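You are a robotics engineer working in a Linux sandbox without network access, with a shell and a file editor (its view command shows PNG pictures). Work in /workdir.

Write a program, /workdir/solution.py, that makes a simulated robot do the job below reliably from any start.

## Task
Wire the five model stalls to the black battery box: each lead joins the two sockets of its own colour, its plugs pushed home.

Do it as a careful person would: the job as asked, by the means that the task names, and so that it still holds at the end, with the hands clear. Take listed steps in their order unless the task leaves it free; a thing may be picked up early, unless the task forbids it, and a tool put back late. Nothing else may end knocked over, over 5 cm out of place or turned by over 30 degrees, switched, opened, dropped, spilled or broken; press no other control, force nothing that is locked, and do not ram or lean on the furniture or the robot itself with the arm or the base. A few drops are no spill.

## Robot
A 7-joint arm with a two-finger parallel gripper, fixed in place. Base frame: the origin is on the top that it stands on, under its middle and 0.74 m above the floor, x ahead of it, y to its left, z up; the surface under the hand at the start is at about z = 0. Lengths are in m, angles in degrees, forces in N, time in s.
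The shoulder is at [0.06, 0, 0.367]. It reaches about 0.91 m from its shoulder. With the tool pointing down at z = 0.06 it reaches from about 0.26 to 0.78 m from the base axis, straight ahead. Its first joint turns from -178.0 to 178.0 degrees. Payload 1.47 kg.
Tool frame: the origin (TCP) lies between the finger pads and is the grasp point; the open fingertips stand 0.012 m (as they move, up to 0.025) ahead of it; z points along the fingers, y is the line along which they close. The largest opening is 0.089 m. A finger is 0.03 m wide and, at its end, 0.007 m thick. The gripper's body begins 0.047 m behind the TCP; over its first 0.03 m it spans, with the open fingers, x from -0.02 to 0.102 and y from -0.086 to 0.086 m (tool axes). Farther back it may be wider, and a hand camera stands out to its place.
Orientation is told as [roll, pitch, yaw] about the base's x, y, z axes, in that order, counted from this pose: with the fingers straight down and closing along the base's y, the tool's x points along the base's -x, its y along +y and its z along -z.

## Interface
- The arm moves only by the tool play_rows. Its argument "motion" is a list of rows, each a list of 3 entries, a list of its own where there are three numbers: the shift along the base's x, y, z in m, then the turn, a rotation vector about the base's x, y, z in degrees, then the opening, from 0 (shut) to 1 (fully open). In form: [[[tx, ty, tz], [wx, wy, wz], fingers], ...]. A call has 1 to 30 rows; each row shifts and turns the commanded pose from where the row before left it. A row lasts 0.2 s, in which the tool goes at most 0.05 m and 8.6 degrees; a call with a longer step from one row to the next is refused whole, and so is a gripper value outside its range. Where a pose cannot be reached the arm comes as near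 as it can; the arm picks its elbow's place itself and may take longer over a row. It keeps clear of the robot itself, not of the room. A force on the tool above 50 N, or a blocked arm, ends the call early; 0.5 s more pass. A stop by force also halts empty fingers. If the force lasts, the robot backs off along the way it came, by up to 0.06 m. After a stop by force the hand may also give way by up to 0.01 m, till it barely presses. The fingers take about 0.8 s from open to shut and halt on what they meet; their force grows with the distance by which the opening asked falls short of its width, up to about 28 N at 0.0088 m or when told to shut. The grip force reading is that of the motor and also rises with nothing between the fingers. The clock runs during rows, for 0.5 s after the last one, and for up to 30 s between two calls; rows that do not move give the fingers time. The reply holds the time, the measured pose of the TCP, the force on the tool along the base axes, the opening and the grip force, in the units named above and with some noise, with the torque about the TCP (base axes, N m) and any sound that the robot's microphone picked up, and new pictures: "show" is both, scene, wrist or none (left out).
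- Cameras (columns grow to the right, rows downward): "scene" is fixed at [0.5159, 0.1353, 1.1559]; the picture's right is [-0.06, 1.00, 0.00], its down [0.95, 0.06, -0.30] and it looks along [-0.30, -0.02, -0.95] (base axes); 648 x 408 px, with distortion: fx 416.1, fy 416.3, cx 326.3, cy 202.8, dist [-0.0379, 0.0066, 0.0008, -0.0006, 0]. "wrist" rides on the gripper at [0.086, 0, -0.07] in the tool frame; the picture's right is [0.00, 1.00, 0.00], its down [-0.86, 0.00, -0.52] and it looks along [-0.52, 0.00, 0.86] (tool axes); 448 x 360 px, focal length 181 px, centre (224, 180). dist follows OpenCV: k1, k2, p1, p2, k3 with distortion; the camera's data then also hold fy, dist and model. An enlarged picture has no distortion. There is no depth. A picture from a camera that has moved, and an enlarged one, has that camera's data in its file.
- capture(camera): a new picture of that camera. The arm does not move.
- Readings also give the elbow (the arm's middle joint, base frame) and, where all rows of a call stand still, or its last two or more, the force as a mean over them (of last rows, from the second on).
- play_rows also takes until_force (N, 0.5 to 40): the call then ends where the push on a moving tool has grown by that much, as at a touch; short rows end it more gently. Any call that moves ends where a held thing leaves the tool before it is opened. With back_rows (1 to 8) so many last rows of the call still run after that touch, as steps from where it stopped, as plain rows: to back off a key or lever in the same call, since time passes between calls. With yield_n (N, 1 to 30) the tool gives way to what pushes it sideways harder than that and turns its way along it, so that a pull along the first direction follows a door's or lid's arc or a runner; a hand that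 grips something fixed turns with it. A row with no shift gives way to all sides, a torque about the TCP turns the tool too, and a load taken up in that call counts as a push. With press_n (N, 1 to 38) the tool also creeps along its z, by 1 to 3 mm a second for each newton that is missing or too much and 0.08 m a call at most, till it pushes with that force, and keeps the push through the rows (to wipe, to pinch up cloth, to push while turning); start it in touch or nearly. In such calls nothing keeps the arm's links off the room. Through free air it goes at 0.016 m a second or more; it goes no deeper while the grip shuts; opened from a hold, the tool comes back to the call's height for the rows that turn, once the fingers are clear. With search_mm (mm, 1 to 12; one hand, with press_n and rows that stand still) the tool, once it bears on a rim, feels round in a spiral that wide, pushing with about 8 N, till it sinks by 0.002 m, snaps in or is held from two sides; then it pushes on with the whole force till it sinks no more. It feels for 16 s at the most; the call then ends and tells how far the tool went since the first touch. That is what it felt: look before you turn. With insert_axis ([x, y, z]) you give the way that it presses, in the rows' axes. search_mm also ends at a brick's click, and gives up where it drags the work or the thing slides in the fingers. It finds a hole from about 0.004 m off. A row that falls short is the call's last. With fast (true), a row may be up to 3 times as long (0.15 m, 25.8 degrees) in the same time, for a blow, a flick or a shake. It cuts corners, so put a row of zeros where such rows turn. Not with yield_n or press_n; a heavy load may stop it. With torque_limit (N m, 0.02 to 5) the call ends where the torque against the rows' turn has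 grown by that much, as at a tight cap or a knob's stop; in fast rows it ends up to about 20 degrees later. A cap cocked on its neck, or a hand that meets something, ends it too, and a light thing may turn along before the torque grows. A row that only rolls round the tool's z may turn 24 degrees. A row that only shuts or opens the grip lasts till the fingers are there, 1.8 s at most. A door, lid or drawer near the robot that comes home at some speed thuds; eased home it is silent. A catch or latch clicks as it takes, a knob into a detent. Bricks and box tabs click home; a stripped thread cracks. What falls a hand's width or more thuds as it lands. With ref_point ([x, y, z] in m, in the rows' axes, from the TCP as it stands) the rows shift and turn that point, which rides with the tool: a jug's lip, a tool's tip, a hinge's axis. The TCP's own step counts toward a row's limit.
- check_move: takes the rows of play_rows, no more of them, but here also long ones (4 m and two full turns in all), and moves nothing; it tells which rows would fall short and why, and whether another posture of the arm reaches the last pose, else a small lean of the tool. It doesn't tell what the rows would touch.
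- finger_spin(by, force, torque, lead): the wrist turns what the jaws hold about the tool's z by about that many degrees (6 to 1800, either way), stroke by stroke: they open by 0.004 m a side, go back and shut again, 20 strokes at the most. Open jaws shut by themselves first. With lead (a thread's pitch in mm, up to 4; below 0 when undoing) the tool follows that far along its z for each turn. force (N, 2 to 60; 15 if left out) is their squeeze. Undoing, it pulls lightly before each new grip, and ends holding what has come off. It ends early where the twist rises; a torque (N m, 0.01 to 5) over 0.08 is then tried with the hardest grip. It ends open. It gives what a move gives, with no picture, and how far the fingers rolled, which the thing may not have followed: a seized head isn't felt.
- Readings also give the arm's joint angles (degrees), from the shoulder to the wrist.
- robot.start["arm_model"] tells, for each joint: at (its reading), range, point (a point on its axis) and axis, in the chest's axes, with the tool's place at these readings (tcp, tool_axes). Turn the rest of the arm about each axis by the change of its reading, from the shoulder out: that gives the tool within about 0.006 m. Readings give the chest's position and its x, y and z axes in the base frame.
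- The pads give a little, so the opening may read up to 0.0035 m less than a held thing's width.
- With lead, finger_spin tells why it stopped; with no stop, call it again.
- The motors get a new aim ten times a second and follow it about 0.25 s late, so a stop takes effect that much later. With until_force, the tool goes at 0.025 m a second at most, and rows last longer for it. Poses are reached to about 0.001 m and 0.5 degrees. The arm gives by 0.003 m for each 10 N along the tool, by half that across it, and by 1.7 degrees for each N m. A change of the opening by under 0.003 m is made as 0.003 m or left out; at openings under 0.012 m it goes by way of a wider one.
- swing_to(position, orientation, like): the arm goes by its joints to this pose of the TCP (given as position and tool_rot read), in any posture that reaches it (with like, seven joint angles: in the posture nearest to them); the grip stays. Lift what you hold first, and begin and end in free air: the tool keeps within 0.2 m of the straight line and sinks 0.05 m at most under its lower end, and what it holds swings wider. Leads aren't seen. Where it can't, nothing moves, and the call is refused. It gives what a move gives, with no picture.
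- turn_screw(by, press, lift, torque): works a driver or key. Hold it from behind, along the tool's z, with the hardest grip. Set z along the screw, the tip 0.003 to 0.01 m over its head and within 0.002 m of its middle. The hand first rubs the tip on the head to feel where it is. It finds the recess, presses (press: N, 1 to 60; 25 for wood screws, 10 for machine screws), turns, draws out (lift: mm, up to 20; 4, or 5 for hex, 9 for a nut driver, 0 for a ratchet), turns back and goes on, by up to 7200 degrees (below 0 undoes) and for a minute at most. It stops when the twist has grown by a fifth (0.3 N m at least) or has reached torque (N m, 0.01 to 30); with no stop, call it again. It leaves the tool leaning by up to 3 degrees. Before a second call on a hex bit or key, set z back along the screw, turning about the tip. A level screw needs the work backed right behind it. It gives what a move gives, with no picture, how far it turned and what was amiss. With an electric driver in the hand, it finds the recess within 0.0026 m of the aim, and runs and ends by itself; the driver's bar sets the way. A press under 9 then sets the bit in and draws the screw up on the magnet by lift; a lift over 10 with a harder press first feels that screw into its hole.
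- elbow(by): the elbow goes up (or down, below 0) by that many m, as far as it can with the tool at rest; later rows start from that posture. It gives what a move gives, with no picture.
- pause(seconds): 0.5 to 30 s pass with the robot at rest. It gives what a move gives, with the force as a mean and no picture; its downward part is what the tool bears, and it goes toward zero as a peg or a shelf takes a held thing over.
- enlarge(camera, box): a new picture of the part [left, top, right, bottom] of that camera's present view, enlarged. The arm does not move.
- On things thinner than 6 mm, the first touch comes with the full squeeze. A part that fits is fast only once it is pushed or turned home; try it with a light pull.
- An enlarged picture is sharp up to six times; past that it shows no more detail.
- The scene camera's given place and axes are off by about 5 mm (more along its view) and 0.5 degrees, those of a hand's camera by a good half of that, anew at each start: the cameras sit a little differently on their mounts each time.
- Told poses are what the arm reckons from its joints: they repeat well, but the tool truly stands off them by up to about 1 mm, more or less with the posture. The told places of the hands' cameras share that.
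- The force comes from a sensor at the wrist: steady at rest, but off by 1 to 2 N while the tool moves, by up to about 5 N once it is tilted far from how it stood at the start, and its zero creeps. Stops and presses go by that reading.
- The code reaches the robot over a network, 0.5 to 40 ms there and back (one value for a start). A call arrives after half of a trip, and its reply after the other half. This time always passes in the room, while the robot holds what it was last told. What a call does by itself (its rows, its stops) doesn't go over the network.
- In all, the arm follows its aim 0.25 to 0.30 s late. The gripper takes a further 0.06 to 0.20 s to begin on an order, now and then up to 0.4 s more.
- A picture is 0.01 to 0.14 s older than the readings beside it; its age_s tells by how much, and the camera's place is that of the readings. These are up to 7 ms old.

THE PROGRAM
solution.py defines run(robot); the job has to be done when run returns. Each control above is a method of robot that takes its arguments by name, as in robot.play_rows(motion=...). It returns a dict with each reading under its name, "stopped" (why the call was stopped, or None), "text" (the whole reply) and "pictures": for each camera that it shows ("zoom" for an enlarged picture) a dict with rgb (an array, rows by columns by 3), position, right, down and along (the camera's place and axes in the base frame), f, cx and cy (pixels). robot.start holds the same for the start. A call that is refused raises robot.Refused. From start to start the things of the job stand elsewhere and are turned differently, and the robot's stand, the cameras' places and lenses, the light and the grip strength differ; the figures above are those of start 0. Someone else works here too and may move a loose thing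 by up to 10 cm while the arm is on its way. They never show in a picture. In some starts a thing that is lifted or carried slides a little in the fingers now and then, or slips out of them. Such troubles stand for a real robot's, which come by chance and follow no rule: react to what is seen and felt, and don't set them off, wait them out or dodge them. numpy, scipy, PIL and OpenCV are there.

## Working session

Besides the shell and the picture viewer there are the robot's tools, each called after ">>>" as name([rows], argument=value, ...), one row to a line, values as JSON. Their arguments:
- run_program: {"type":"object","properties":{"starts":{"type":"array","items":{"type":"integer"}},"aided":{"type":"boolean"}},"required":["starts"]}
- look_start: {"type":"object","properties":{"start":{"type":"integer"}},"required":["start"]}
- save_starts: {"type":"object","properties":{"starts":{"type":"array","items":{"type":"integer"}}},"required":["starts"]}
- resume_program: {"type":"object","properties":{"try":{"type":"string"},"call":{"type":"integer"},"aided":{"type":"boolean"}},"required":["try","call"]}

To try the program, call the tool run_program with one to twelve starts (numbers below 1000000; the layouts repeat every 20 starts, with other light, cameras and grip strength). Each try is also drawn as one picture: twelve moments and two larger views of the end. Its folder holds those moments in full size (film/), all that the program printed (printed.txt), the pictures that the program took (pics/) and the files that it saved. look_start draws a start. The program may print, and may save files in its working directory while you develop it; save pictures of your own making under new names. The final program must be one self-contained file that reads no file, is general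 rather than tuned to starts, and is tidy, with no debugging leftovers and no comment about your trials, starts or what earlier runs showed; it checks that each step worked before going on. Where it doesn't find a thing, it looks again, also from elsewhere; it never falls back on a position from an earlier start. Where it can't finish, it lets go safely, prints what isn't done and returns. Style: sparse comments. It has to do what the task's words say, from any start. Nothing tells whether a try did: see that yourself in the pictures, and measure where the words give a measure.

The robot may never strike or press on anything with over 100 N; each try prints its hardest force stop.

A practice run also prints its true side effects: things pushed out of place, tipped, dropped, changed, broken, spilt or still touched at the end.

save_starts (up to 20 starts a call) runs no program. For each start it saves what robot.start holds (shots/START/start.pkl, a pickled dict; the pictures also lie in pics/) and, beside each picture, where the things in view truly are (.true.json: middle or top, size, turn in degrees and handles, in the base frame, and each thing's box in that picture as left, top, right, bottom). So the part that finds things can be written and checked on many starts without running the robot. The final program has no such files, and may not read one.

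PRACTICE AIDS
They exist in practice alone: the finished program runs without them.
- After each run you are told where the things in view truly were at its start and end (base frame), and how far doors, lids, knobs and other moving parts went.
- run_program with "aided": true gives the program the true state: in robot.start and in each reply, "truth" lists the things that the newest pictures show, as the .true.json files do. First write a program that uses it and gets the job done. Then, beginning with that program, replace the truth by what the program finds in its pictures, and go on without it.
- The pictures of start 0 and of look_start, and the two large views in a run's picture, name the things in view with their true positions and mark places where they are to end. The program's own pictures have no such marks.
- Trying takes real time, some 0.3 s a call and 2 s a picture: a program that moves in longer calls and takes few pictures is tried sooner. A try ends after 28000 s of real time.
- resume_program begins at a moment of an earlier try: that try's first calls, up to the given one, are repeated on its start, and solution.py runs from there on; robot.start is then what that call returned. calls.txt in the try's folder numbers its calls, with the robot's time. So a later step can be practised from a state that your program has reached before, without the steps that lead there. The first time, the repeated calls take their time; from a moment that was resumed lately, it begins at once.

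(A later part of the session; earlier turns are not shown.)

```bash
cd /workdir && cat exp9.py && cat build.py && ls && ls runs | tail -30
```

```text
VARS = [(90, -0.021, 0.0, -40), (90, -0.023, 0.0, -40), (90, -0.019, 0.0, -40), (90, -0.022, 0.0, -45), (90, -0.02, 0.0, -35), (95, -0.021, 0.0, -45), (85, -0.02, 0.0, -40)]
def pin_axis(a): return np.array([np.sin(np.radians(a)), 0, np.cos(np.radians(a))])
def true_hold(job, colour, tag, sign=0):
    a = job.arm
    job.view(a.tcp + a.axes @ np.array([0.003, 0, 0.026]), 5.0)
    T = [t for t in TRUTH['now'] if t['name'] == colour + ' plug']
    t = min(T, key=lambda t: np.linalg.norm(np.array(t['centre']) - a.tcp))
    side, lean = side_and_lean(a.axes)
    ang = min([t['tilt'] - lean, -t['tilt'] - lean], key=lambda x: abs(x - sign))
    c = (np.array(t['centre']) - a.tcp) @ a.axes + 0.001 * pin_axis(ang)
    log('  held', tag, (c * 1000).round(1), 'a', round(ang, 1), 'tilt', t['tilt'], 'lean', round(lean, 1), 'world', t['centre'], 'pic', TRUTH['n'] - 1)
    return Hold(c * [1, 0, 1], ang)
def do_plug(job, colour, var):
    arm, terrain = job.arm, job.terrain
    a0, ahead, width, L0 = var; sink = L0; s_end, a_end = -8, 15
    plugs = sorted(job.find(colour), key=lambda p: np.linalg.norm(p.centre[:2] - job.pose[:2]))
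    plug, holes, anchor = plugs[0], job.holes(), job.anchor(colour)
    other = anchor if anchor is not None else plugs[1].centre if plugs[1:] else plug.centre - 0.1 * plug.axis
    socket = min(job.empty(colour), key=lambda k: np.linalg.norm(holes[k] - other))
    job.redraw(but=plug)
    for a in (a0,):
        hold = hold_at(a, ahead)
        g = job.grasps(plug, hold)
        if g: break
    else: raise Stuck('no grasp')
    fingers = arm.fingers; arm.fingers = lambda w: fingers(w or width)
    try: hold = job.pick(colour, plug, hold, *g[0][1:])
    finally: arm.fingers = fingers
    arm.still(3)
    log('VAR', colour, a, ahead, width, sink, 'grip', arm.opening, arm.state['finger_force'])
    hold = true_hold(job, colour, 'gripped', hold.angle)
    way = np.sign(unplaced(plug.centre, job.pose)[1])
    edge = placed(np.array([0.0435, way * 0.112, 0.069]), job.pose)
    side = np.degrees(job.pose[2]); out = heading(side)
    def pose(P, arm0, a, L, S):
        turn = tool_axes(side, L)
        extra = np.degrees(np.arctan2(arm0[0], arm0[2])) - hold.angle
        return S - turn @ (P + np.linalg.norm(arm0) * pin_axis(a + extra)), turn
    def pivot():
        P = hold.centre - (0.013 - 0.5 * (0.015 - hold.centre[0] + 0.013)) * pin_axis(hold.angle)
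        return P, hold.centre + 0.0205 * pin_axis(hold.angle) - P
    first = pose(*pivot(), hold.angle, L0, edge - 0.008 * out - 0.007 * UP)
    start = job.here()
    turned = (side - start[1]) % 360 - np.array([0, 360])
    places, tt = ways(start, (np.array([first[0]] * 2), start[1] + turned, L0), anchor)
    cost = 0.5 * arm.kin.track(arm.q, places, tt)[1] + (turned / 200) ** 2
    log('RES station', cost.round(1))
    options = [(cost[k], list(zip(places[:, k], tt[:, k]))) for k in np.argsort(cost) if np.isfinite(cost[k])]
    if not job.run_way(colour, options, 0.03): raise Stuck('no way to the roof')
    job.robot.enlarge(camera='scene', box=[130, 120, 500, 340])
    hold = true_hold(job, colour, 'over', hold.angle)
    P, arm0 = pivot()
    arm.line(*pose(P, arm0, hold.angle, L0, edge - 0.008 * out - 0.007 * UP), step=0.01)
    for u in np.linspace(0, 1, 5):
        a = hold.angle + (a_end - hold.angle) * u
        L = L0 + (s_end - a_end - L0) * u
        arm.line(*pose(P, arm0, a, L, edge - 0.0025 * out - (0.007 - 0.004 * u) * UP), step=0.002)
        f = np.array(arm.state['ft_force'])
        log('RES s', round(a + L), 'a', round(a), 'F', round(f @ heading(side), 1), f[2])
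        now = true_hold(job, colour, 'arc', a + 8).angle
    arm.play([(arm.place - 0.004 * out, arm.turn), (arm.place - 0.004 * out + 0.025 * UP, arm.turn)], step=0.005)
    hold = true_hold(job, colour, 'done', now)
    if hold.angle > 42: raise Stuck('pivot failed')
    if not job.run_way(colour, job.carries(job.here(), arm.q, hold, socket, anchor), 0): raise Stuck('no way to the socket')
    if not job.plug_in(colour, hold, socket): raise Stuck('not home')
    job.seated.add(socket)
    job.loose[colour] = []
    away = other - holes[socket]
    job.expected[colour] = holes[socket] + away * min(1, 0.25 / np.linalg.norm(away))
def run(robot):
    robot = Spy(robot)
    job = Job(robot); arm = job.arm
    job.calibrate(job.survey())
    for board, cs in zip(sorted(job.terrain.boards, key=lambda b: b[:, 1].mean()), (('yellow', 'green'), ('white', 'red'))):
        middle = np.array([*board.mean(0), 0.0])
        views = job.stereo(middle, 1.6)
        for c in cs: job.plugs_in(views, c, middle)
    n = int(abs(job.pose[0]) * 1e4)
    for c in ('yellow', 'yellow', 'white', 'white', 'red', 'red'):
        n += 1
        log('=====', c, arm.state['time'])
        try: job.step(c, 1) if len(job.empty(c)) == 2 else do_plug(job, c, VARS[n % 7])
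        except Stuck as e: log('STUCK', e)
        arm.fingers(0.02)
        ok = arm.line(arm.place - 0.07 * arm.turn[:, 2], until_force=3) and arm.line(lifted(arm.place, HIGH), until_force=3)
        if not ok: log('STUCK hooked', arm.tcp); robot.capture(camera='scene'); break
    job.stereo(np.array([*job.pose[:2], 0]), 1.8)
    final_log(job)
import sys
final='final' in sys.argv
names=open('order.txt').read().split()
s=''.join(open(f'src/{n}.py').read() for n in names)
if final: s=''.join(l for l in s.splitlines(True) if '# DEV' not in l)
else: s+=open('src/dev.py').read()
for a in sys.argv[1:]:
    if a.endswith('.py'): s+=open(a).read()
open('solution.py','w').write(s); compile(s,'solution.py','exec'); print(len(s.splitlines()),'lines')
import symtable,builtins
top=symtable.symtable(s,'s','exec'); known={x.get_name() for x in top.get_symbols() if x.is_assigned() or x.is_imported() or x.is_namespace()}|set(dir(builtins))
def walk(t):
    for x in t.get_symbols():
        if x.is_referenced() and x.is_global() and x.get_name() not in known: print('UNDEFINED',x.get_name(),'in',t.get_name())
    for c in t.get_children(): walk(c)
walk(top)
base.py
build.py
devlib.py
exp1.py
exp2.py
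exp3.py
exp4.py
exp5.py
exp6.py
exp7.py
exp8.py
exp9.py
fin.py
geo.py
ins.py
mont.py
order.txt
pics
piv.py
rep.py
runs
sh.py
shots
sim
solution.py
src
src_v1
start0
t1.py
t10.py
t11.py
t12.py
t13.py
t14.py
t2.py
t3.py
t4.py
t5.py
t6.py
t7.py
t8.py
t9.py
t_col.py
t_kin.py
topview.py
tr.py
v
014_start8
014_start9
015_start0
015_start3
015_start4
015_start5
015_start7
015_start9
016_start0
016_start3
016_start4
016_start5
016_start7
016_start9
017_start0
017_start3
017_start4
017_start7
018_start0
018_start3
018_start4
018_start7
019_start0
019_start3
019_start4
019_start7
020_start0
020_start3
020_start4
020_start7
```

View /workdir/start0/pics/000_scene.png

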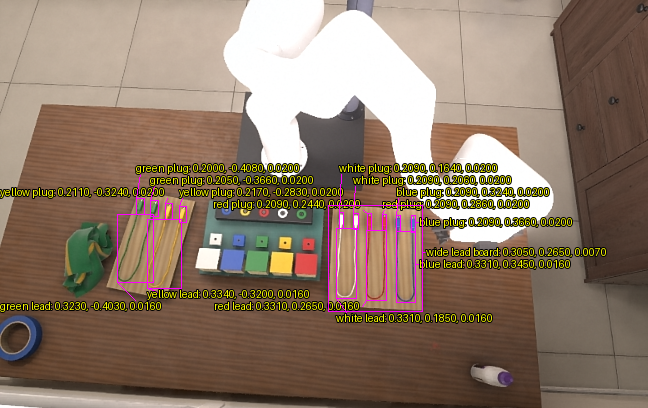

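```bash
cd /workdir && sed -n 298,322p src/job.py; echo ------; cat sim/cs.py; echo -----; cat sim/e2.py; cat devlib.py; cat sh.py fin.py
```

```text
        return sides[hard < -0.001], ends[hard < -0.001], soft[hard < -0.001]

    def carries(self, start, q, hold, socket, anchor):
        """The clear and reachable ways to bring a held plug over a socket, best first: cost and poses."""
        sides, ends, soft = self.clear_sides(hold, socket)
        if not len(sides):
            return []
        turned = (sides - start[1]) % 360
        turned, ends, soft = np.r_[turned, turned - 360], np.r_[ends, ends], np.r_[soft, soft]
        places, turns = ways(start, (ends, start[1] + turned, -hold.angle), anchor)
        strain = self.arm.kin.track(q, places, turns)[1]
        cost = 0.5 * strain + soft + (turned / 150) ** 2
        log('carries', socket, [(int(wrap(start[1] + turned[k])), int(turned[k]), round(cost[k], 1), round(soft[k], 1)) for k in np.argsort(cost)[:2]])  # DEV
        return [(cost[k], list(zip(places[:, k], turns[:, k]))) for k in np.argsort(cost) if np.isfinite(cost[k])]

    def free_spots(self, colour, other):
        """Places on bare ground, about as far from the lead's other end as leaves its cord at ease."""
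        terrain = self.terrain
        spots = grid(other[:2] - 0.3, other[:2] + 0.31, 0.025, 0).reshape(-1, 3)
        spots = spots[np.abs(np.linalg.norm((spots - other)[:, :2], axis=1) - 0.235) < 0.06]
        spots[:, 2] = terrain.at(terrain.ground, spots)
        floor = spots[:, None] + np.vstack([r * heading(np.arange(0.0, 360.0, 30.0)) for r in (0.014, 0.028)])
        spots = spots[(terrain.at(terrain.hard, floor) == np.float32(spots[:, 2:])).all(1)]
        for c, cord in self.cords.items():
            if c != colour and len(self.empty(c)) and len(cord):
------
"""My own rough model of the leads, for planning only."""
import numpy as np, mujoco, cv2, sys, os
os.chdir('/workdir'); exec(open('devlib.py').read())
COL={'white':(150,150,150),'red':(0,0,255),'yellow':(0,190,220),'green':(0,160,0),'blue':(255,60,0)}
SOCK={'white': (3, 5), 'red': (2, 9), 'yellow': (1, 8), 'green': (4, 7), 'blue': (0, 6)}
def quat(R): return Rotation.from_matrix(R).as_quat()[[3,0,1,2]]
def f(v): return ' '.join(f'{x:.6g}' for x in np.ravel(v))
def u_nodes(n,leg=0.17,r=0.021):
    s=np.linspace(0,2*leg+np.pi*r,n+1); out=[]
    for t in s:
        if t<leg: out.append([t,-r,0])
        elif t<leg+np.pi*r: a=(t-leg)/r; out.append([leg+r*np.sin(a),-r*np.cos(a),0])
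        else: out.append([leg-(t-leg-np.pi*r),r,0])
    return np.array(out)
class Sim:
    def __init__(s,pose,leads,boards,EI=1.5e-5,rho=0.012,mp=0.005,n=24,damp=0.03,fl=0.0,mu=0.6,dt=0.002,hand=True):
        s.pose=np.array(pose); s.names=list(leads); s.n=n; s.boards=boards
        x=[f'<mujoco><option timestep="{dt}" integrator="implicitfast" cone="elliptic" jacobian="sparse"/><size memory="50M"/><default><geom friction="{mu} .005 .0001" solref=".006 1" contype="1" conaffinity="0"/></default><worldbody><geom type="plane" size="2 2 .1"/>']
        for (bx,by,yaw,w) in boards: x.append(f'<geom type="box" pos="{bx} {by} .007" euler="0 0 {yaw}" size=".125 {w/2} .007"/>')
        x.append('<geom type="box" pos="-.03 .0375 .05" size=".163 .1775 .05"/><geom type="cylinder" pos=".06 0 .2" size=".065 .2"/>')
        x.append(f'<body name="model" pos="{pose[0]} {pose[1]} 0" euler="0 0 {np.degrees(pose[2])}"><geom type="box" pos="0 0 .008" size=".105 .165 .008"/><geom type="box" pos="-.07 0 .029" size=".025 .135 .013"/>')
        for k in SLOTS:
            x.append(f'<geom type="box" pos=".01 {.064*k} .022" size=".016 .016 .006"/><geom type="box" pos=".074 {.064*k} .042" size=".022 .026 .026"/><geom type="box" pos=".072 {.064*k} .074" euler="0 -12 0" size=".029 .029 .002"/>')
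        x.append('</body>')
        hg='contype="1" conaffinity="0"' if hand else 'contype="0" conaffinity="0"'
        x.append('<body name="hand" mocap="true" pos=".4 0 .8">')
        for sg in (-1,1):
            x.append(f'<geom {hg} type="box" pos="0 {sg*.0112} .002" size=".015 .0035 .022"/><geom {hg} type="box" pos="0 {sg*.022} -.026" size=".012 .011 .012"/><geom {hg} type="box" pos="0 {sg*.04} -.052" size=".012 .026 .012"/>')
        x.append(f'<geom {hg} type="box" pos="0 0 -.062" size=".023 .052 .015"/><geom {hg} type="box" pos="0 0 -.111" size=".038 .052 .034"/><geom {hg} type="box" pos="-.045 0 -.104" size=".012 .025 .02"/><geom {hg} type="box" pos=".0925 0 -.087" euler="0 -31 0" size=".0135 .0125 .014"/><geom {hg} type="capsule" fromto=".09 0 -.095 .037 0 -.125" size=".005"/><geom {hg} type="cylinder" pos="0 0 -.2" size=".05 .055"/></body>')
        eq=[];ex=[]
        for c,(cx,cy,yaw) in leads.items():   # cx,cy: midway between the plug centres; yaw: direction of the U
            P=u_nodes(n); l=np.linalg.norm(np.diff(P,axis=0),axis=1); k=EI/l.mean(); C='contype="1" conaffinity="1"'
            R=Rotation.from_euler('z',yaw,degrees=True).as_matrix()
            def plug(name): return f'<geom name="{name}" {C} type="box" size=".013 .006 .006" mass="{mp*.8}"/><geom name="{name}p" {C} type="capsule" fromto="-.013 0 0 -.0205 0 0" size=".0025" mass="{mp*.15}"/><geom {C} type="capsule" fromto=".013 0 0 .021 0 0" size=".003" mass="{mp*.05}"/>'
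            p0=np.array([cx,cy,.02])+R@[0,-.021,0]
            x.append(f'<body name="{c}0" pos="{f(p0)}" euler="0 0 {yaw}"><freejoint/>{plug(c+"g0")}')
            J=f'<joint type="ball" stiffness="{k}" damping="{k*damp}" armature="2e-7" frictionloss="{fl}"/>'
            for i in range(n):
                pos=[.023,0,0] if i==0 else P[i]-P[i-1]
                x.append(f'<body name="{c}s{i}" pos="{f(pos)}">{J}<geom {C} type="capsule" fromto="0 0 0 {f(P[i+1]-P[i])}" size=".0018" mass="{rho*l[i]}"/>')
            x.append(f'<body name="{c}1" pos="{f(P[n]-P[n-1]-[.023,0,0])}"><joint type="ball" pos=".023 0 0" stiffness="{k}" damping="{k*damp}" armature="2e-7" frictionloss="{fl}"/>{plug(c+"g1")}</body>'+'</body>'*(n+1))
            for e in (0,1):
                x.append(f'<body name="{c}m{e}" mocap="true"/>'); eq.append(f'<weld name="{c}w{e}" body1="{c}m{e}" body2="{c}{e}" relpose="0 0 0 1 0 0 0" active="false" solref=".005 1" solimp=".999 .9999 .001" torquescale="1"/>')
        x.append('</worldbody><equality>'+''.join(eq)+'</equality></mujoco>')
        s.m=mujoco.MjModel.from_xml_string(''.join(x)); s.d=mujoco.MjData(s.m); s.held=None; s.hand=(np.array([.4,0,.8]),TOOL_DOWN); s.set_hand(*s.hand); s.fmax=0; s.wait(.3)
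    def mid(s,name): return s.m.body(name).mocapid[0]
    def set_hand(s,p,R):
        s.hand=(p,R); i=s.mid('hand'); s.d.mocap_pos[i]=p; s.d.mocap_quat[i]=quat(R)
        if s.held:
            c,e,rp,rR=s.held; i=s.mid(f'{c}m{e}'); s.d.mocap_pos[i]=p+R@rp; s.d.mocap_quat[i]=quat(R@rR)
    def plug(s,c,e): b=s.d.body(f'{c}{e}'); return b.xpos.copy(),-b.xmat.reshape(3,3)[:,0].copy()
    def nodes(s,c): return np.array([s.d.body(f'{c}s{i}').xpos for i in range(s.n)]+[s.plug(c,1)[0]-.023*s.plug(c,1)[1]])
    def wait(s,t):
        for _ in range(int(t/s.m.opt.timestep)): mujoco.mj_step(s.m,s.d)
    def grab(s,c,e):
        b=s.d.body(f'{c}{e}'); p,R=s.hand; M=R.T@b.xmat.reshape(3,3)
        ax=unit(M[:,0]*[1,0,1]); y=max([sg*M[:,j] for j in (1,2) for sg in (1,-1)],key=lambda v:v[1])
        fix=Rotation.align_vectors([ax,[0,1,0]],[M[:,0],y])[0].as_matrix()
        s.held=(c,e,R.T@(b.xpos-p)*[1,0,1],fix@M); s.set_hand(p,R); s.d.eq_active[s.m.equality(f'{c}w{e}').id]=1
    def pivot(s,hold):
        c,e,rp,rR=s.held; now=np.degrees(np.arctan2(-rR[0,0],-rR[2,0]))
        for u in np.linspace(0,1,200):
            s.held=(c,e,rp+(hold.centre-rp)*u,Rotation.from_euler('y',(hold.angle-now)*u,degrees=True).as_matrix()@rR); s.set_hand(*s.hand); s.wait(.006)
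    def enter(s): c,e=s.held[:2]; s.m.geom_conaffinity[s.m.geom(f'{c}g{e}p').id]=0
    def release(s,seat=True):
        c,e=s.held[:2]; s.held=None
        if not seat: s.d.eq_active[s.m.equality(f'{c}w{e}').id]=0
    def jump(s,p,R): s.set_hand(np.array(p,float),R); s.wait(.004)
    def move(s,poses,v=.17,w=35,watch=None):
        for p,R in poses:
            p0,R0=s.hand; tw=Rotation.from_matrix(R@R0.T).as_rotvec()
            T=max(np.linalg.norm(p-p0)/v,np.degrees(np.linalg.norm(tw))/w,.02); n=int(T/s.m.opt.timestep/2)
            Rs=Rotation.from_rotvec(np.outer(np.arange(1,n+1)/n,tw)).as_matrix()@R0
            for k in range(n):
                s.set_hand(p0+(p-p0)*(k+1)/n,Rs[k]); mujoco.mj_step(s.m,s.d,2)
                if k%20==0:
                    F=s.d.efc_force[:s.d.ne].reshape(-1,6)[:,:3]
                    if len(F): s.fmax=max(s.fmax,np.linalg.norm(F,axis=1).max())
    def draw(s,label='',px=700):
        im=np.full((int(.72*px),int(.9*px),3),255,np.uint8)
        top=lambda p:np.int32(np.stack([(.45-(p[...,1]-s.pose[1]))*px,(.65-p[...,0])*px],-1))
        side=lambda p:np.int32(np.stack([(.45-(p[...,1]-s.pose[1]))*px,(.715-p[...,2])*px],-1))
        for g in range(s.m.ngeom):
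            if s.m.geom_type[g]==6 and s.m.geom_bodyid[g]<=2:
                P=s.d.geom_xpos[g]+corners(*[(-a,a) for a in s.m.geom_size[g]])@s.d.geom_xmat[g].reshape(3,3).T
                if P[:,2].min()<.3: cv2.polylines(im,[cv2.convexHull(top(P))],True,(200,200,200) if s.m.geom_bodyid[g]<2 else (255,200,200))
                if s.m.geom_bodyid[g]==1: cv2.polylines(im,[cv2.convexHull(side(P))],True,(200,200,200))
        for c in s.names:
            for k in SOCK[c]: cv2.circle(im,tuple(top(placed(HOLES[k],s.pose)).tolist()),4,COL[c],1)
            N=s.nodes(c)
            for pr in (top,side):
                for a,b in zip(N,N[1:]): cv2.line(im,tuple(pr(a).tolist()),tuple(pr(b).tolist()),COL[c],1 if a[2]<.05 or pr is side else 2 if a[2]<.1 else 3,cv2.LINE_AA)
                for e in (0,1):
                    p,a=s.plug(c,e); cv2.line(im,tuple(pr(p-.013*a).tolist()),tuple(pr(p+.013*a).tolist()),COL[c],6); cv2.line(im,tuple(pr(p-.023*a).tolist()),tuple(pr(p+.023*a).tolist()),(0,0,0),1)
        cv2.putText(im,label,(4,16),0,.5,(0,0,0),1); return im
def world(rng,names=COLOURS,**kw):
    pose=(rng.uniform(.23,.33),rng.uniform(-.05,.1),rng.uniform(-.05,.05))
    L=np.array([rng.uniform(.26,.32),pose[1]+rng.uniform(.3,.33),0]); yl=rng.uniform(-3,10)
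    R=np.array([rng.uniform(.26,.32),pose[1]-rng.uniform(.27,.3),0]); yr=rng.uniform(-8,8)
    def at(B,y,off): p=B-.096*heading(y)+off*heading(y+90.); return (p[0],p[1],y)
    leads={'white':at(L,yl,-.08),'red':at(L,yl,0),'blue':at(L,yl,.08),'yellow':at(R,yr,.042),'green':at(R,yr,-.042)}
    kw={'EI':7e-5*np.exp(rng.uniform(-.3,.3)),'mp':.004,'mu':rng.uniform(.35,.6),'damp':.05,**kw}
    return Sim(pose,{c:leads[c] for c in names},[(*L[:2],yl,.25),(*R[:2],yr,.17)],**kw)
def path(pts):
    """pts: (plug centre, side, lean, hold) -> poses, finely interpolated"""
    out=[]
    for a,b in zip(pts,pts[1:]):
        for u in np.linspace(0,1,7)[1:]:
            T=tool_axes(a[1]+u*(b[1]-a[1]),a[2]+u*(b[2]-a[2])); out.append((a[0]+u*(b[0]-a[0])-T@b[3].centre,T))
    return out
def pin_axis(a): return np.array([np.sin(np.radians(a)), 0, np.cos(np.radians(a))])
def patch_hold(a): return Hold(np.array([.012,0,.02])+.0105*pin_axis(a),a)
def fine(N): return np.vstack([np.linspace(a,b,8,endpoint=False) for a,b in zip(N,N[1:])])
def cover(s,k,names,r=.008):
    """height above the face of the lowest cord within r of the socket's axis"""
    h=placed(HOLES[k],s.pose); P=np.vstack([fine(s.nodes(c)) for c in names]+[np.zeros((0,3))]); P=P[(np.linalg.norm((P-h)[:,:2],axis=1)<r)&(P[:,2]>h[2])]
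    return P[:,2].min()-h[2] if len(P) else 1.
def leave(s,seat=True):
    s.release(seat); s.move([(s.hand[0]-.07*s.hand[1][:,2],s.hand[1])]); s.move([(lifted(s.hand[0],.33),s.hand[1])]); s.jump([.4,0,.9],TOOL_DOWN); s.wait(.5)

def terrain_of(s,seated=(),loose=()):
    t=Terrain.__new__(Terrain); t.clutter=np.zeros(np.int32(np.round((t.HIGH-t.LOW)/t.CELL)),np.float32)
    t.boards=[placed(corners((-.125,.125),(-w/2,w/2),[0]),(x,y,np.radians(a)))[:,:2] for x,y,a,w in s.boards]; t.build(s.pose,seated,loose); return t
OPEN=hand_points(.022)
def trapped(s,k):
    h=placed(HOLES[k],s.pose); P=np.vstack([fine(s.nodes(c)) for c in s.names])-h
    return bool(((np.linalg.norm(P[:,:2],axis=1)<.0075)&(P[:,2]>0)&(P[:,2]<.008)).any())
def insert(s,k,side,hold,stir):
    hole=placed(HOLES[k],s.pose); T=tool_axes(side,-hold.angle); at=lambda h,d=0:(over_socket(hold,hole,side,h)+d,T)
    before=cover(s,k,s.names); s.move([at(.03),at(.0015)],v=.06)
    if stir: s.move([at(.0015,stir*min(1,a/200)*heading(1.*a)) for a in range(30,601,30)]+[at(.0015)],v=.06); s.wait(.7)
    s.enter(); s.move([at(-.006)],v=.03); bad=trapped(s,k); s.move([at(-.0095 if not bad else -.0062)],v=.03); return before,bad
-----
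exec(open('/workdir/sim/cs.py').read())
from multiprocessing import Pool
def lay_a(s,c,e,side,trail,H,r,low,stir):
    k=SOCK[c][0]; hole=placed(HOLES[k],s.pose); p,ax=s.plug(c,e); hold=hold_at(30.); st=hand_pose(hold,p,heading(bearing(ax)))
    s.jump(st[0],tool_axes(*st[1:])); s.grab(c,e)
    s0=st[1]%360-(360 if p[1]<s.pose[1] else 0); land=(hole+r*heading(trail))*[1,1,0]
    pts=[(p,s0,60,hold),(p+.05*UP,s0,60,hold)]
    if H: pts+=[(np.array([max(.3,p[0]),p[1],H]),(s0+side)/2,0,hold),(land+H*UP,side,-30,hold),(land+low*UP,side,-30,hold)]
    else: pts+=[(np.array([p[0]+.03,p[1],.2]),(s0+side)/2,0,hold)]
    s.move(path(pts[:2])); s.fmax=0
    s.move(path(pts[1:]+[(hole+.14*UP,side,-30,hold),(hole+.07*UP,side,-30,hold)])); F=s.fmax
    res=insert(s,k,side,hold,stir); s.fmax=0; leave(s); return (*res,F,s.fmax)
def lay_b(s,c,e,side,back,stir,a=12.):
    k=SOCK[c][1]; hole=placed(HOLES[k],s.pose); anchor=s.plug(c,1-e)[0]; p,ax=s.plug(c,e); h0,h1=patch_hold(90.),patch_hold(a)
    st=hand_pose(h0,p,heading(bearing(ax))); s.jump(st[0],tool_axes(*st[1:])); s.grab(c,e); s0=st[1]
    edge=placed(np.array([.03,HOLES[k,1],.085]),s.pose); rel=unplaced(p,s.pose)
    q=placed(np.array([max(rel[0],back),rel[1],.2]),s.pose); q=anchor+(q-anchor)*min(1,.33/np.linalg.norm(q-anchor))
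    s.move(path([(p,s0,0,h0),(p+.05*UP,s0,0,h0)])); s.fmax=0
    s.move(path([(p+.05*UP,s0,0,h0),(q,s0/2,-20,h0),(edge+.16*UP+.03*heading(0.),0,-40,h0),(edge,0,-40,h0)]))
    s.pivot(h1); s.move(path([(edge,0,-40,h1),(edge,0,-a,h1),(hole+.1*UP,side,-a,h1)])); F=s.fmax
    res=insert(s,k,side,h1,stir); s.fmax=0; leave(s); return (*res,F,s.fmax)
def graspable(s,c,e,seated):
    p,ax=s.plug(c,e); t=terrain_of(s,seated,[Plug(*s.plug(o,j),1) for o in s.names if o!=c for j in (0,1) if s.plug(o,j)[1][2]>-.9])
    pl,sd,ln=hand_pose(patch_hold(90.),p,ax); return t.sink(OPEN,pl+.001*UP,tool_axes(sd,ln))[0]<.002
def job(a):
    V,seed=a; s=world(np.random.default_rng(seed)); out=[]; seated=[]; faint=None
    for c in V['order']:
        b,k=SOCK[c]; th=bearing(HOLES[k]-HOLES[b]); d=[abs(s.plug(c,e)[0][1]-s.pose[1]) for e in (0,1)]
        e=int(np.argmin(d)) if V.get('inner',1) else int(np.argmax(d))
        trail,H,r,low=V['lay'][c]
        A=lay_a(s,c,e,V.get('sa',{}).get(c,0),trail,H,r,low,V['stir']); seated.append(b); p,ax=s.plug(c,1-e)
        ok=graspable(s,c,1-e,seated); rel=unplaced(p,s.pose)
        im=s.draw('',480); faint=im if faint is None else np.minimum(faint,im)
        B=lay_b(s,c,1-e,np.sign(th)*V['sb'],V['back'],V['stir']); seated.append(k)
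        out.append([ok,*rel,bearing(ax),np.degrees(np.arcsin(ax[2])),*A,*B])
    return np.array(out,float),np.minimum(255-(255-faint)//4,s.draw(str(seed),480))
def study(V,n=8,show=True):
    R=Pool(2).map(job,[(V,k) for k in range(n)]); X=np.array([r[0] for r in R])
    for i,c in enumerate(V['order']):
        x=X[:,i]; print(f'{c:6} ok {x[:,0].sum():.0f}/{n} B',x[:,1:6].mean(0).round(2),'+-',x[:,1:3].std(0).round(2),*[f"| low {(y[:,0]<.015).sum()} high {((y[:,0]>=.015)&(y[:,0]<.5)).sum()} trap {y[:,1].sum():.0f} F>2 {(y[:,2]>2).sum()} hook {(y[:,3]>2).sum()}" for y in (x[:,6:10],x[:,10:14])])
    if show: sheet([r[1] for r in R[:8]],4)
if __name__=='__main__':
    study(dict(order=['yellow','white','red','green','blue'],lay=dict(yellow=(-80,0,0,0),white=(80,0,0,0),red=(80,0,0,0),green=(60,.44,.3,.2),blue=(-60,.44,.3,.2)),stir=0,sb=60,back=.13))
import pickle,glob,sys,time
src=''.join(open(f'src/{n}.py').read() for n in open('order.txt').read().split())
exec(compile(src,'all','exec'))
log=lambda *a:None
plug_error=lambda *a:''
np.set_printoptions(precision=4,suppress=True,linewidth=170)
def L(f): return pickle.load(open(f,'rb'))
def V(f,mount=np.zeros(6)):
    p=L(f); v=View(p,p['tcp'],p['R'],p['opening'],mount); v.truth=p.get('truth'); return v
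PAL={'white':(255,255,255),'red':(0,0,255),'yellow':(0,255,255),'green':(0,255,0),'blue':(255,60,0)}
def tintpic(v):
    o=sum(v.tints[c][...,None]*np.array(PAL[c]) for c in COLOURS)+(1-v.clear)[...,None]*np.array([80,0,80])
    return np.uint8(np.clip(o,0,255))
def sheet(ims,cols,name='v/a.png'):
    ims=list(ims)
    h=max(i.shape[0] for i in ims); w=max(i.shape[1] for i in ims)
    M=np.zeros((-(-len(ims)//cols)*h,cols*w,3),np.uint8)
    for k,i in enumerate(ims): M[k//cols*h:k//cols*h+i.shape[0],k%cols*w:k%cols*w+i.shape[1]]=i
    cv2.imwrite(name,M)
import sys,pickle,cv2,numpy as np
r=sys.argv[1]; ims=[]
for k in sys.argv[2:]:
    im=pickle.load(open(f'runs/{r}/v{int(k):03d}.pkl','rb'))['rgb'][...,::-1].copy()
    cv2.putText(im,k,(4,18),0,.6,(0,255,255),2); ims.append(im)
cols=3 if len(ims)>4 else 2
h,w=ims[0].shape[:2]; M=np.zeros((-(-len(ims)//cols)*h,cols*w,3),np.uint8)
for k,i in enumerate(ims): M[k//cols*h:k//cols*h+h,k%cols*w:k%cols*w+w]=cv2.resize(i,(w,h))
cv2.imwrite('v/a.png',M)
import sys,glob,pickle,cv2,numpy as np
ims=[]
for r in sys.argv[1:]:
    fs=sorted(glob.glob(f'runs/{r}/v*.pkl'))[-2:]
    for f in fs:
        im=pickle.load(open(f,'rb'))['rgb'][...,::-1].copy(); cv2.putText(im,r[4:],(4,18),0,.6,(0,255,255),2); ims.append(cv2.resize(im,(448,360)))
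cols=4; M=np.zeros((-(-len(ims)//cols)*360,cols*448,3),np.uint8)
for k,i in enumerate(ims): M[k//cols*360:k//cols*360+360,k%cols*448:k%cols*448+448]=i
cv2.imwrite('v/a.png',M)
```

```bash
cd /workdir && cat sim/e7.py; echo ----; cat sim/e6.py | head -40; echo; grep -n "RES\|held\|STUCK\|=====\|VAR\|contact\|push \|search" runs/020_start0/log.txt | head -70 | cut -c1-170
```

```text
exec(open('/workdir/sim/cs.py').read())
from multiprocessing import Pool
def one(a):
    c,e,V,seed=a; s=world(np.random.default_rng(seed),[c]); k=SOCK[c][0]; hole=placed(HOLES[k],s.pose); p,ax=s.plug(c,e); hold=hold_at(30.); st=hand_pose(hold,p,heading(bearing(ax)))
    s.jump(st[0],tool_axes(*st[1:])); s.grab(c,e); own=np.sign(p[1]-s.pose[1]); w=np.sign(HOLES[k,1]) or own
    s0=st[1]%360-(360 if own<0 else 0); H,low,xr,yr,sl,sf=V; land=placed(np.array([xr,w*yr,0]),s.pose)
    s.move(path([(p,s0,60,hold),(p+.05*UP,s0,60,hold),(np.array([max(.3,p[0]),p[1],H]),own*100,0,hold),(land+H*UP,w*sl,-30,hold),(land+low*UP,w*sl,-30,hold),(hole+.15*UP,w*sf,-30,hold)])); s.enter()
    s.move(path([(hole+.15*UP,w*sf,-30,hold),(hole+.013*UP,w*sf,-30,hold)])); leave(s)
    b,ax=s.plug(c,1-e); N=unplaced(s.nodes(c),s.pose); rel=unplaced(b,s.pose)
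    return [rel[0],w*rel[1],w*bearing(ax),np.degrees(np.arcsin(ax[2])),((N[:,0]>.1)&(np.abs(N[:,1])<.17)).any()],s.draw(f'{V}',480)
def study(V,show=None):
    R=Pool(2).map(one,[(c,e,V,sd) for c in COLOURS for e in (0,1) for sd in (1+e,3+e,5+e)]); X=np.array([r[0] for r in R]).reshape(5,6,-1)
    print(V,*[f"{c[0]}:({x[:,0].min():.2f},{x[:,0].max():.2f})({x[:,1].min():.2f},{x[:,1].max():.2f})[{x[:,2].min():.0f},{x[:,2].max():.0f}]{np.abs(x[:,3]).max():.0f}/{x[:,4].sum():.0f}".replace('0.','.') for c,x in zip(COLOURS,X)],flush=True)
    return [np.min([r[1] for r in R[6*i:6*i+6]],0) for i in range(5)]
ims=[]
for V in eval(sys.argv[1]): ims+=study(V)
sheet(ims,5)
----
src=open('/workdir/sim/e5.py').read().split("def one(i)")[0]; exec(src)
X,Y=heading(0.),heading(90.); h=.0015
def helix(r,pitch,top=.065,last=1): return [(top,0*X)]+[(max(h,top-pitch*a/360),r*heading(1.*a)) for a in range(0,int(360*(top/pitch+last)),60)]+[(h,0*X)]
VAR={'h12/10':lambda:helix(.012,.01),'h18/12':lambda:helix(.018,.012),'h12/20':lambda:helix(.012,.02)}
def one(a):
    i,v=a; s,k,side,hold=load(i); hole=placed(HOLES[k],s.pose); T=tool_axes(side,-hold.angle); at=lambda h,d=0:(over_socket(hold,hole,side,h)+d,T)
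    s.move([at(*x) for x in VAR[v]()],v=.08); s.wait(.7); s.enter(); s.move([at(-.006)],v=.03); return trapped(s,k)
for v in VAR: R=Pool(2).map(one,[(i,v) for i in range(len(S))]); print(v,[i for i,r in enumerate(R) if r],flush=True)

32:===== yellow 34.3
62:  held gripped [-8.5 -0.5 26.1] 30 world [ 0.216  -0.2829  0.02  ] pic 13
69:  held high [-8.6  0.1 26.6] 31 world [ 0.204 -0.102  0.171] pic 15
75:  held prepush [-8.5 -0.6 26.3] 31 world [ 0.205 -0.102  0.072] pic 17
77:contact [ 0.6  1.  -3.5] 
79:push 16 [ 0.7  1.1 -7.5] 
81:push 26 [  0.6   0.6 -10.2] snap
83:push 28 [  0.6   0.6 -10.2] snap
85:  held pushed [-7.7  0.1 26.6] 31 world [ 0.205 -0.102  0.055] pic 18
89:===== yellow 88.1
107:VAR yellow 90 -0.022 0.0 -45 grip 0.012 27.6
109:  held gripped [23.4 -0.1 18.9] a 83.9 tilt 84 lean 0.1 world [0.281, -0.285, 0.021] pic 22
110:RES station [0.7 inf]
115:  held over [22.5  0.2 18.4] a 86.4 tilt 41 lean -45.4 world [0.296, -0.162, 0.109] pic 24
118:RES s 41 a 86 F -14.2 15.5
120:  held arc [18.8  0.2 14. ] a 108.7 tilt 62 lean -46.7 world [0.293, -0.162, 0.086] pic 25
122:RES s 29 a 69 F -6.3 5.8
124:  held arc [17.9  0.6 12.9] a 111.5 tilt 73 lean -38.5 world [0.312, -0.164, 0.089] pic 26
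126:RES s 17 a 51 F -1.7 -1.6
128:  held arc [18.3  0.1 13. ] a 111.6 tilt 79 lean -32.6 world [0.321, -0.163, 0.091] pic 27
130:RES s 4 a 33 F -2.3 -1.7
132:  held arc [18.7  0.6 13.3] a 112.2 tilt 85 lean -27.2 world [0.328, -0.164, 0.094] pic 28
134:RES s -8 a 15 F -1.1 -1.4
136:  held arc [18.6  0.6 12.6] a 111.8 tilt 89 lean -22.8 world [0.327, -0.164, 0.099] pic 29
139:  held done [17.6  0.4 12.7] a 111.9 tilt 89 lean -22.9 world [0.322, -0.163, 0.123] pic 30
140:STUCK pivot failed
144:===== white 130.2
170:  held gripped [-7.8 -0.1 27.8] 30 world [0.208 0.164 0.02 ] pic 34
176:  held high [-6.6  0.1 27.6] 37 world [0.2051 0.0011 0.169 ] pic 36
181:  held prepush [-7.3  0.9 27. ] 37 world [0.2061 0.0011 0.071 ] pic 38
183:contact [ 0.9 -0.   0.7] 
184:  # 113 play_ {'press_n': 10} 170.7 [0.23, 0.0153, 0.0745] [-35  16  48 160 -35  48   7] 0.012 [0.4, -0.5, -0.1]  stopped in row 10: it sank and bears again, or is he
185:search [10.   1.2 -9.7]  stopped in row 10: it sank and bears again, or is held from two sides; the commanded pose 
187:push 16 [10.2  1.5 -9.8] 
189:push 26 [ 12.    2.  -10.9] 
191:push 36 [ 13.3   2.6 -15.6] 
193:  held pushed [-10.1   0.3  22.4] 36 world [0.2181 0.003  0.055 ] pic 39
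203:  held tilted [-1.2  0.6 23.4] -16 world [0.106  0.4838 0.0144] pic 40
206:STUCK the white plug sprang away
210:===== white 204.2
235:STUCK the fingers missed the plug
238:STUCK hooked [0.1672 0.4444 0.0348]
```

```bash
cd /workdir && cat piv.py; for r in 020_start3 020_start4 020_start7 019_start0 019_start3; do echo == $r; grep "RES\|held [goad]\|STUCK\|VAR" runs/$r/log.txt | grep -A14 VAR | cut -c1-120 | head -32; done; python3 sh.py 020_start0 22 24 25 26
```

```text
import sys,glob,re
for d in sorted(glob.glob(f'runs/{sys.argv[1]}_*'),key=lambda d:int(d.split('start')[1])):
    out=[]
    for l in open(d+'/log.txt').read().splitlines():
        w=l.split()
        if l.startswith('VAR'): out.append('\n'+d[14:]+' '+' '.join(w[1:]))
        elif l.startswith('RES s '): out.append(f'|{w[4]}:F{w[6]},{w[7]}')
        elif l.startswith('  held') and ' tilt ' in l:
            m=re.search(r'\[(.*?)\] a (\S+)',l); c=[float(x) for x in m.group(1).split()]
            out.append(f'{w[1][0] if w[1]!="arc" else ""}{float(m.group(2)):.0f}'+(f'({c[0]:.0f},{c[2]:.0f})' if w[1] in('gripped','done') else ''))
        elif l.startswith('STUCK'): out.append('!'+' '.join(w[1:]))
        elif l.startswith('FINAL'): out.append('\n  '+' '.join(x for x in w if x[0] in 'wyr'))
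    print(' '.join(out))
== 020_start3
VAR yellow 85 -0.02 0.0 -40 grip 0.0118 27.7
  held gripped [20.6 -0.  25. ] a 92.3 tilt 84 lean -8.3 world [0.285, -0.236, 0.022] pic 22
RES station [ 1. inf]
  held over [20.1  0.2 25.4] a 93.0 tilt 53 lean -40.0 world [0.297, -0.118, 0.105] pic 24
RES s 53 a 93 F 0.2 0.9
  held arc [20.3 -0.5 25.3] a 93.0 tilt 53 lean -40.0 world [0.303, -0.117, 0.075] pic 25
RES s 38 a 74 F -2.5 -2.2
  held arc [19.3 -0.4 28.9] a 78.0 tilt 42 lean -36.0 world [0.305, -0.117, 0.079] pic 26
RES s 23 a 54 F -2.3 -1.4
  held arc [16.7 -0.1 31.7] a 58.7 tilt 27 lean -31.7 world [0.309, -0.117, 0.084] pic 27
RES s 7 a 35 F -2.5 -0.8
  held arc [12.5 -0.4 33.9] a 40.5 tilt 13 lean -27.5 world [0.313, -0.117, 0.087] pic 28
RES s -8 a 15 F -3.2 1.1
  held arc [ 8.7 -0.2 36.2] a 22.2 tilt 1 lean -23.2 world [0.317, -0.117, 0.088] pic 29
  held done [ 9.2 -0.3 36. ] a 22.1 tilt 1 lean -23.1 world [0.315, -0.117, 0.113] pic 30
== 020_start4
VAR yellow 90 -0.023 0.0 -40 grip 0.012 27.7
  held gripped [25.7  0.2 20.1] a 90.0 tilt 90 lean -0.0 world [0.228, -0.179, 0.02] pic 22
RES station [ inf 27.8]
  held over [25.1 -0.5 19.8] a 90.0 tilt 50 lean -40.0 world [0.353, -0.064, 0.106] pic 24
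RES s 50 a 90 F 1.0 -0.2
  held arc [24.7  0.4 20.2] a 90.0 tilt 50 lean -40.0 world [0.358, -0.065, 0.076] pic 25
RES s 36 a 71 F -1.4 -2.6
  held arc [25.5 -0.5 22.7] a 79.0 tilt 43 lean -36.0 world [0.362, -0.064, 0.08] pic 26
RES s 21 a 52 F -2.5 -1.3
  held arc [23.1 -0.1 27.4] a 58.9 tilt 27 lean -31.9 world [0.366, -0.064, 0.083] pic 27
RES s 6 a 34 F -2.8 -1.9
  held arc [21.2  0.3 31.1] a 40.6 tilt 13 lean -27.6 world [0.371, -0.065, 0.084] pic 28
RES s -8 a 15 F -3.8 -0.2
  held arc [17.3  0.7 33.6] a 22.6 tilt 1 lean -23.6 world [0.375, -0.065, 0.085] pic 29
  held done [17.   0.8 34. ] a 22.1 tilt 1 lean -23.1 world [0.373, -0.065, 0.11] pic 30
== 020_start7
VAR yellow 85 -0.02 0.0 -40 grip 0.012 28.3
  held gripped [20.  -0.2 26.7] a 69.3 tilt 75 lean 5.7 world [0.296, -0.141, 0.024] pic 22
RES station [2.4 inf]
  held over [19.9  0.4 27.4] a 69.0 tilt 29 lean -40.0 world [0.289, -0.027, 0.109] pic 24
RES s 29 a 69 F -16.4 19.8
  held arc [15.  -0.6 22.8] a 90.7 tilt 49 lean -41.7 world [0.284, -0.026, 0.09] pic 25
RES s 20 a 56 F -18.0 21.1
  held arc [14.3  0.2 22.6] a 92.0 tilt 56 lean -36.0 world [0.297, -0.026, 0.091] pic 26
RES s 11 a 42 F -0.7 0.9
  held arc [13.6 -0.3 22.5] a 94.0 tilt 64 lean -30.0 world [0.311, -0.025, 0.09] pic 27
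RES s 1 a 29 F -0.2 0.2
  held arc [13.9  0.4 22.5] a 94.2 tilt 67 lean -27.2 world [0.307, -0.027, 0.096] pic 28
RES s -8 a 15 F -0.8 0.3
  held arc [13.6  0.3 22.2] a 93.9 tilt 71 lean -22.9 world [0.311, -0.027, 0.097] pic 29
  held done [13.8  0.3 21.7] a 93.8 tilt 71 lean -22.8 world [0.308, -0.027, 0.123] pic 30
--
VAR white 90 -0.023 0.0 -40 grip 0.012 28.2
  held gripped [24.9  0.  19.7] a 90.0 tilt 90 lean 0.0 world [0.251, 0.306, 0.02] pic 43
RES station [inf 0.7]
  held over [25.2 -0.1 20.2] a 90.1 tilt 50 lean -40.1 world [0.278, 0.199, 0.105] pic 45
RES s 50 a 90 F -1.2 1.0
  held arc [25.6 -0.3 19.6] a 90.1 tilt 50 lean -40.1 world [0.285, 0.199, 0.076] pic 46
RES s 36 a 71 F -4.7 0.9
  held arc [25.5  0.2 21.3] a 83.3 tilt 47 lean -36.3 world [0.287, 0.198, 0.081] pic 47
RES s 21 a 53 F -4.0 -0.7
  held arc [24.   0.2 25. ] a 64.2 tilt 32 lean -32.2 world [0.291, 0.198, 0.084] pic 48
RES s 7 a 34 F -4.5 0.1
  held arc [21.6  0.1 29. ] a 45.7 tilt 18 lean -27.7 world [0.296, 0.198, 0.085] pic 49
RES s -8 a 15 F -4.9 3.1
  held arc [18.  -0.3 32.8] a 21.6 tilt 2 lean -23.6 world [0.301, 0.199, 0.086] pic 50
  held done [17.6 -0.3 32.6] a 20.1 tilt 3 lean -23.1 world [0.3, 0.199, 0.111] pic 51
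== 019_start0
VAR yellow 90 -0.02 0.0 -35 grip 0.012 27.5
  held gripped [20.5 -0.2 19.9] a 90.1 tilt 90 lean -0.1 world [0.217, -0.283, 0.02] pic 13
RES station [1.3 inf]
== 019_start3
VAR yellow 90 -0.022 0.0 -45 grip 0.0118 28.1
  held gripped [24.8  0.1 19.9] a 90.1 tilt 90 lean -0.1 world [0.221, -0.22, 0.02] pic 13
RES station [2.9 inf]
```

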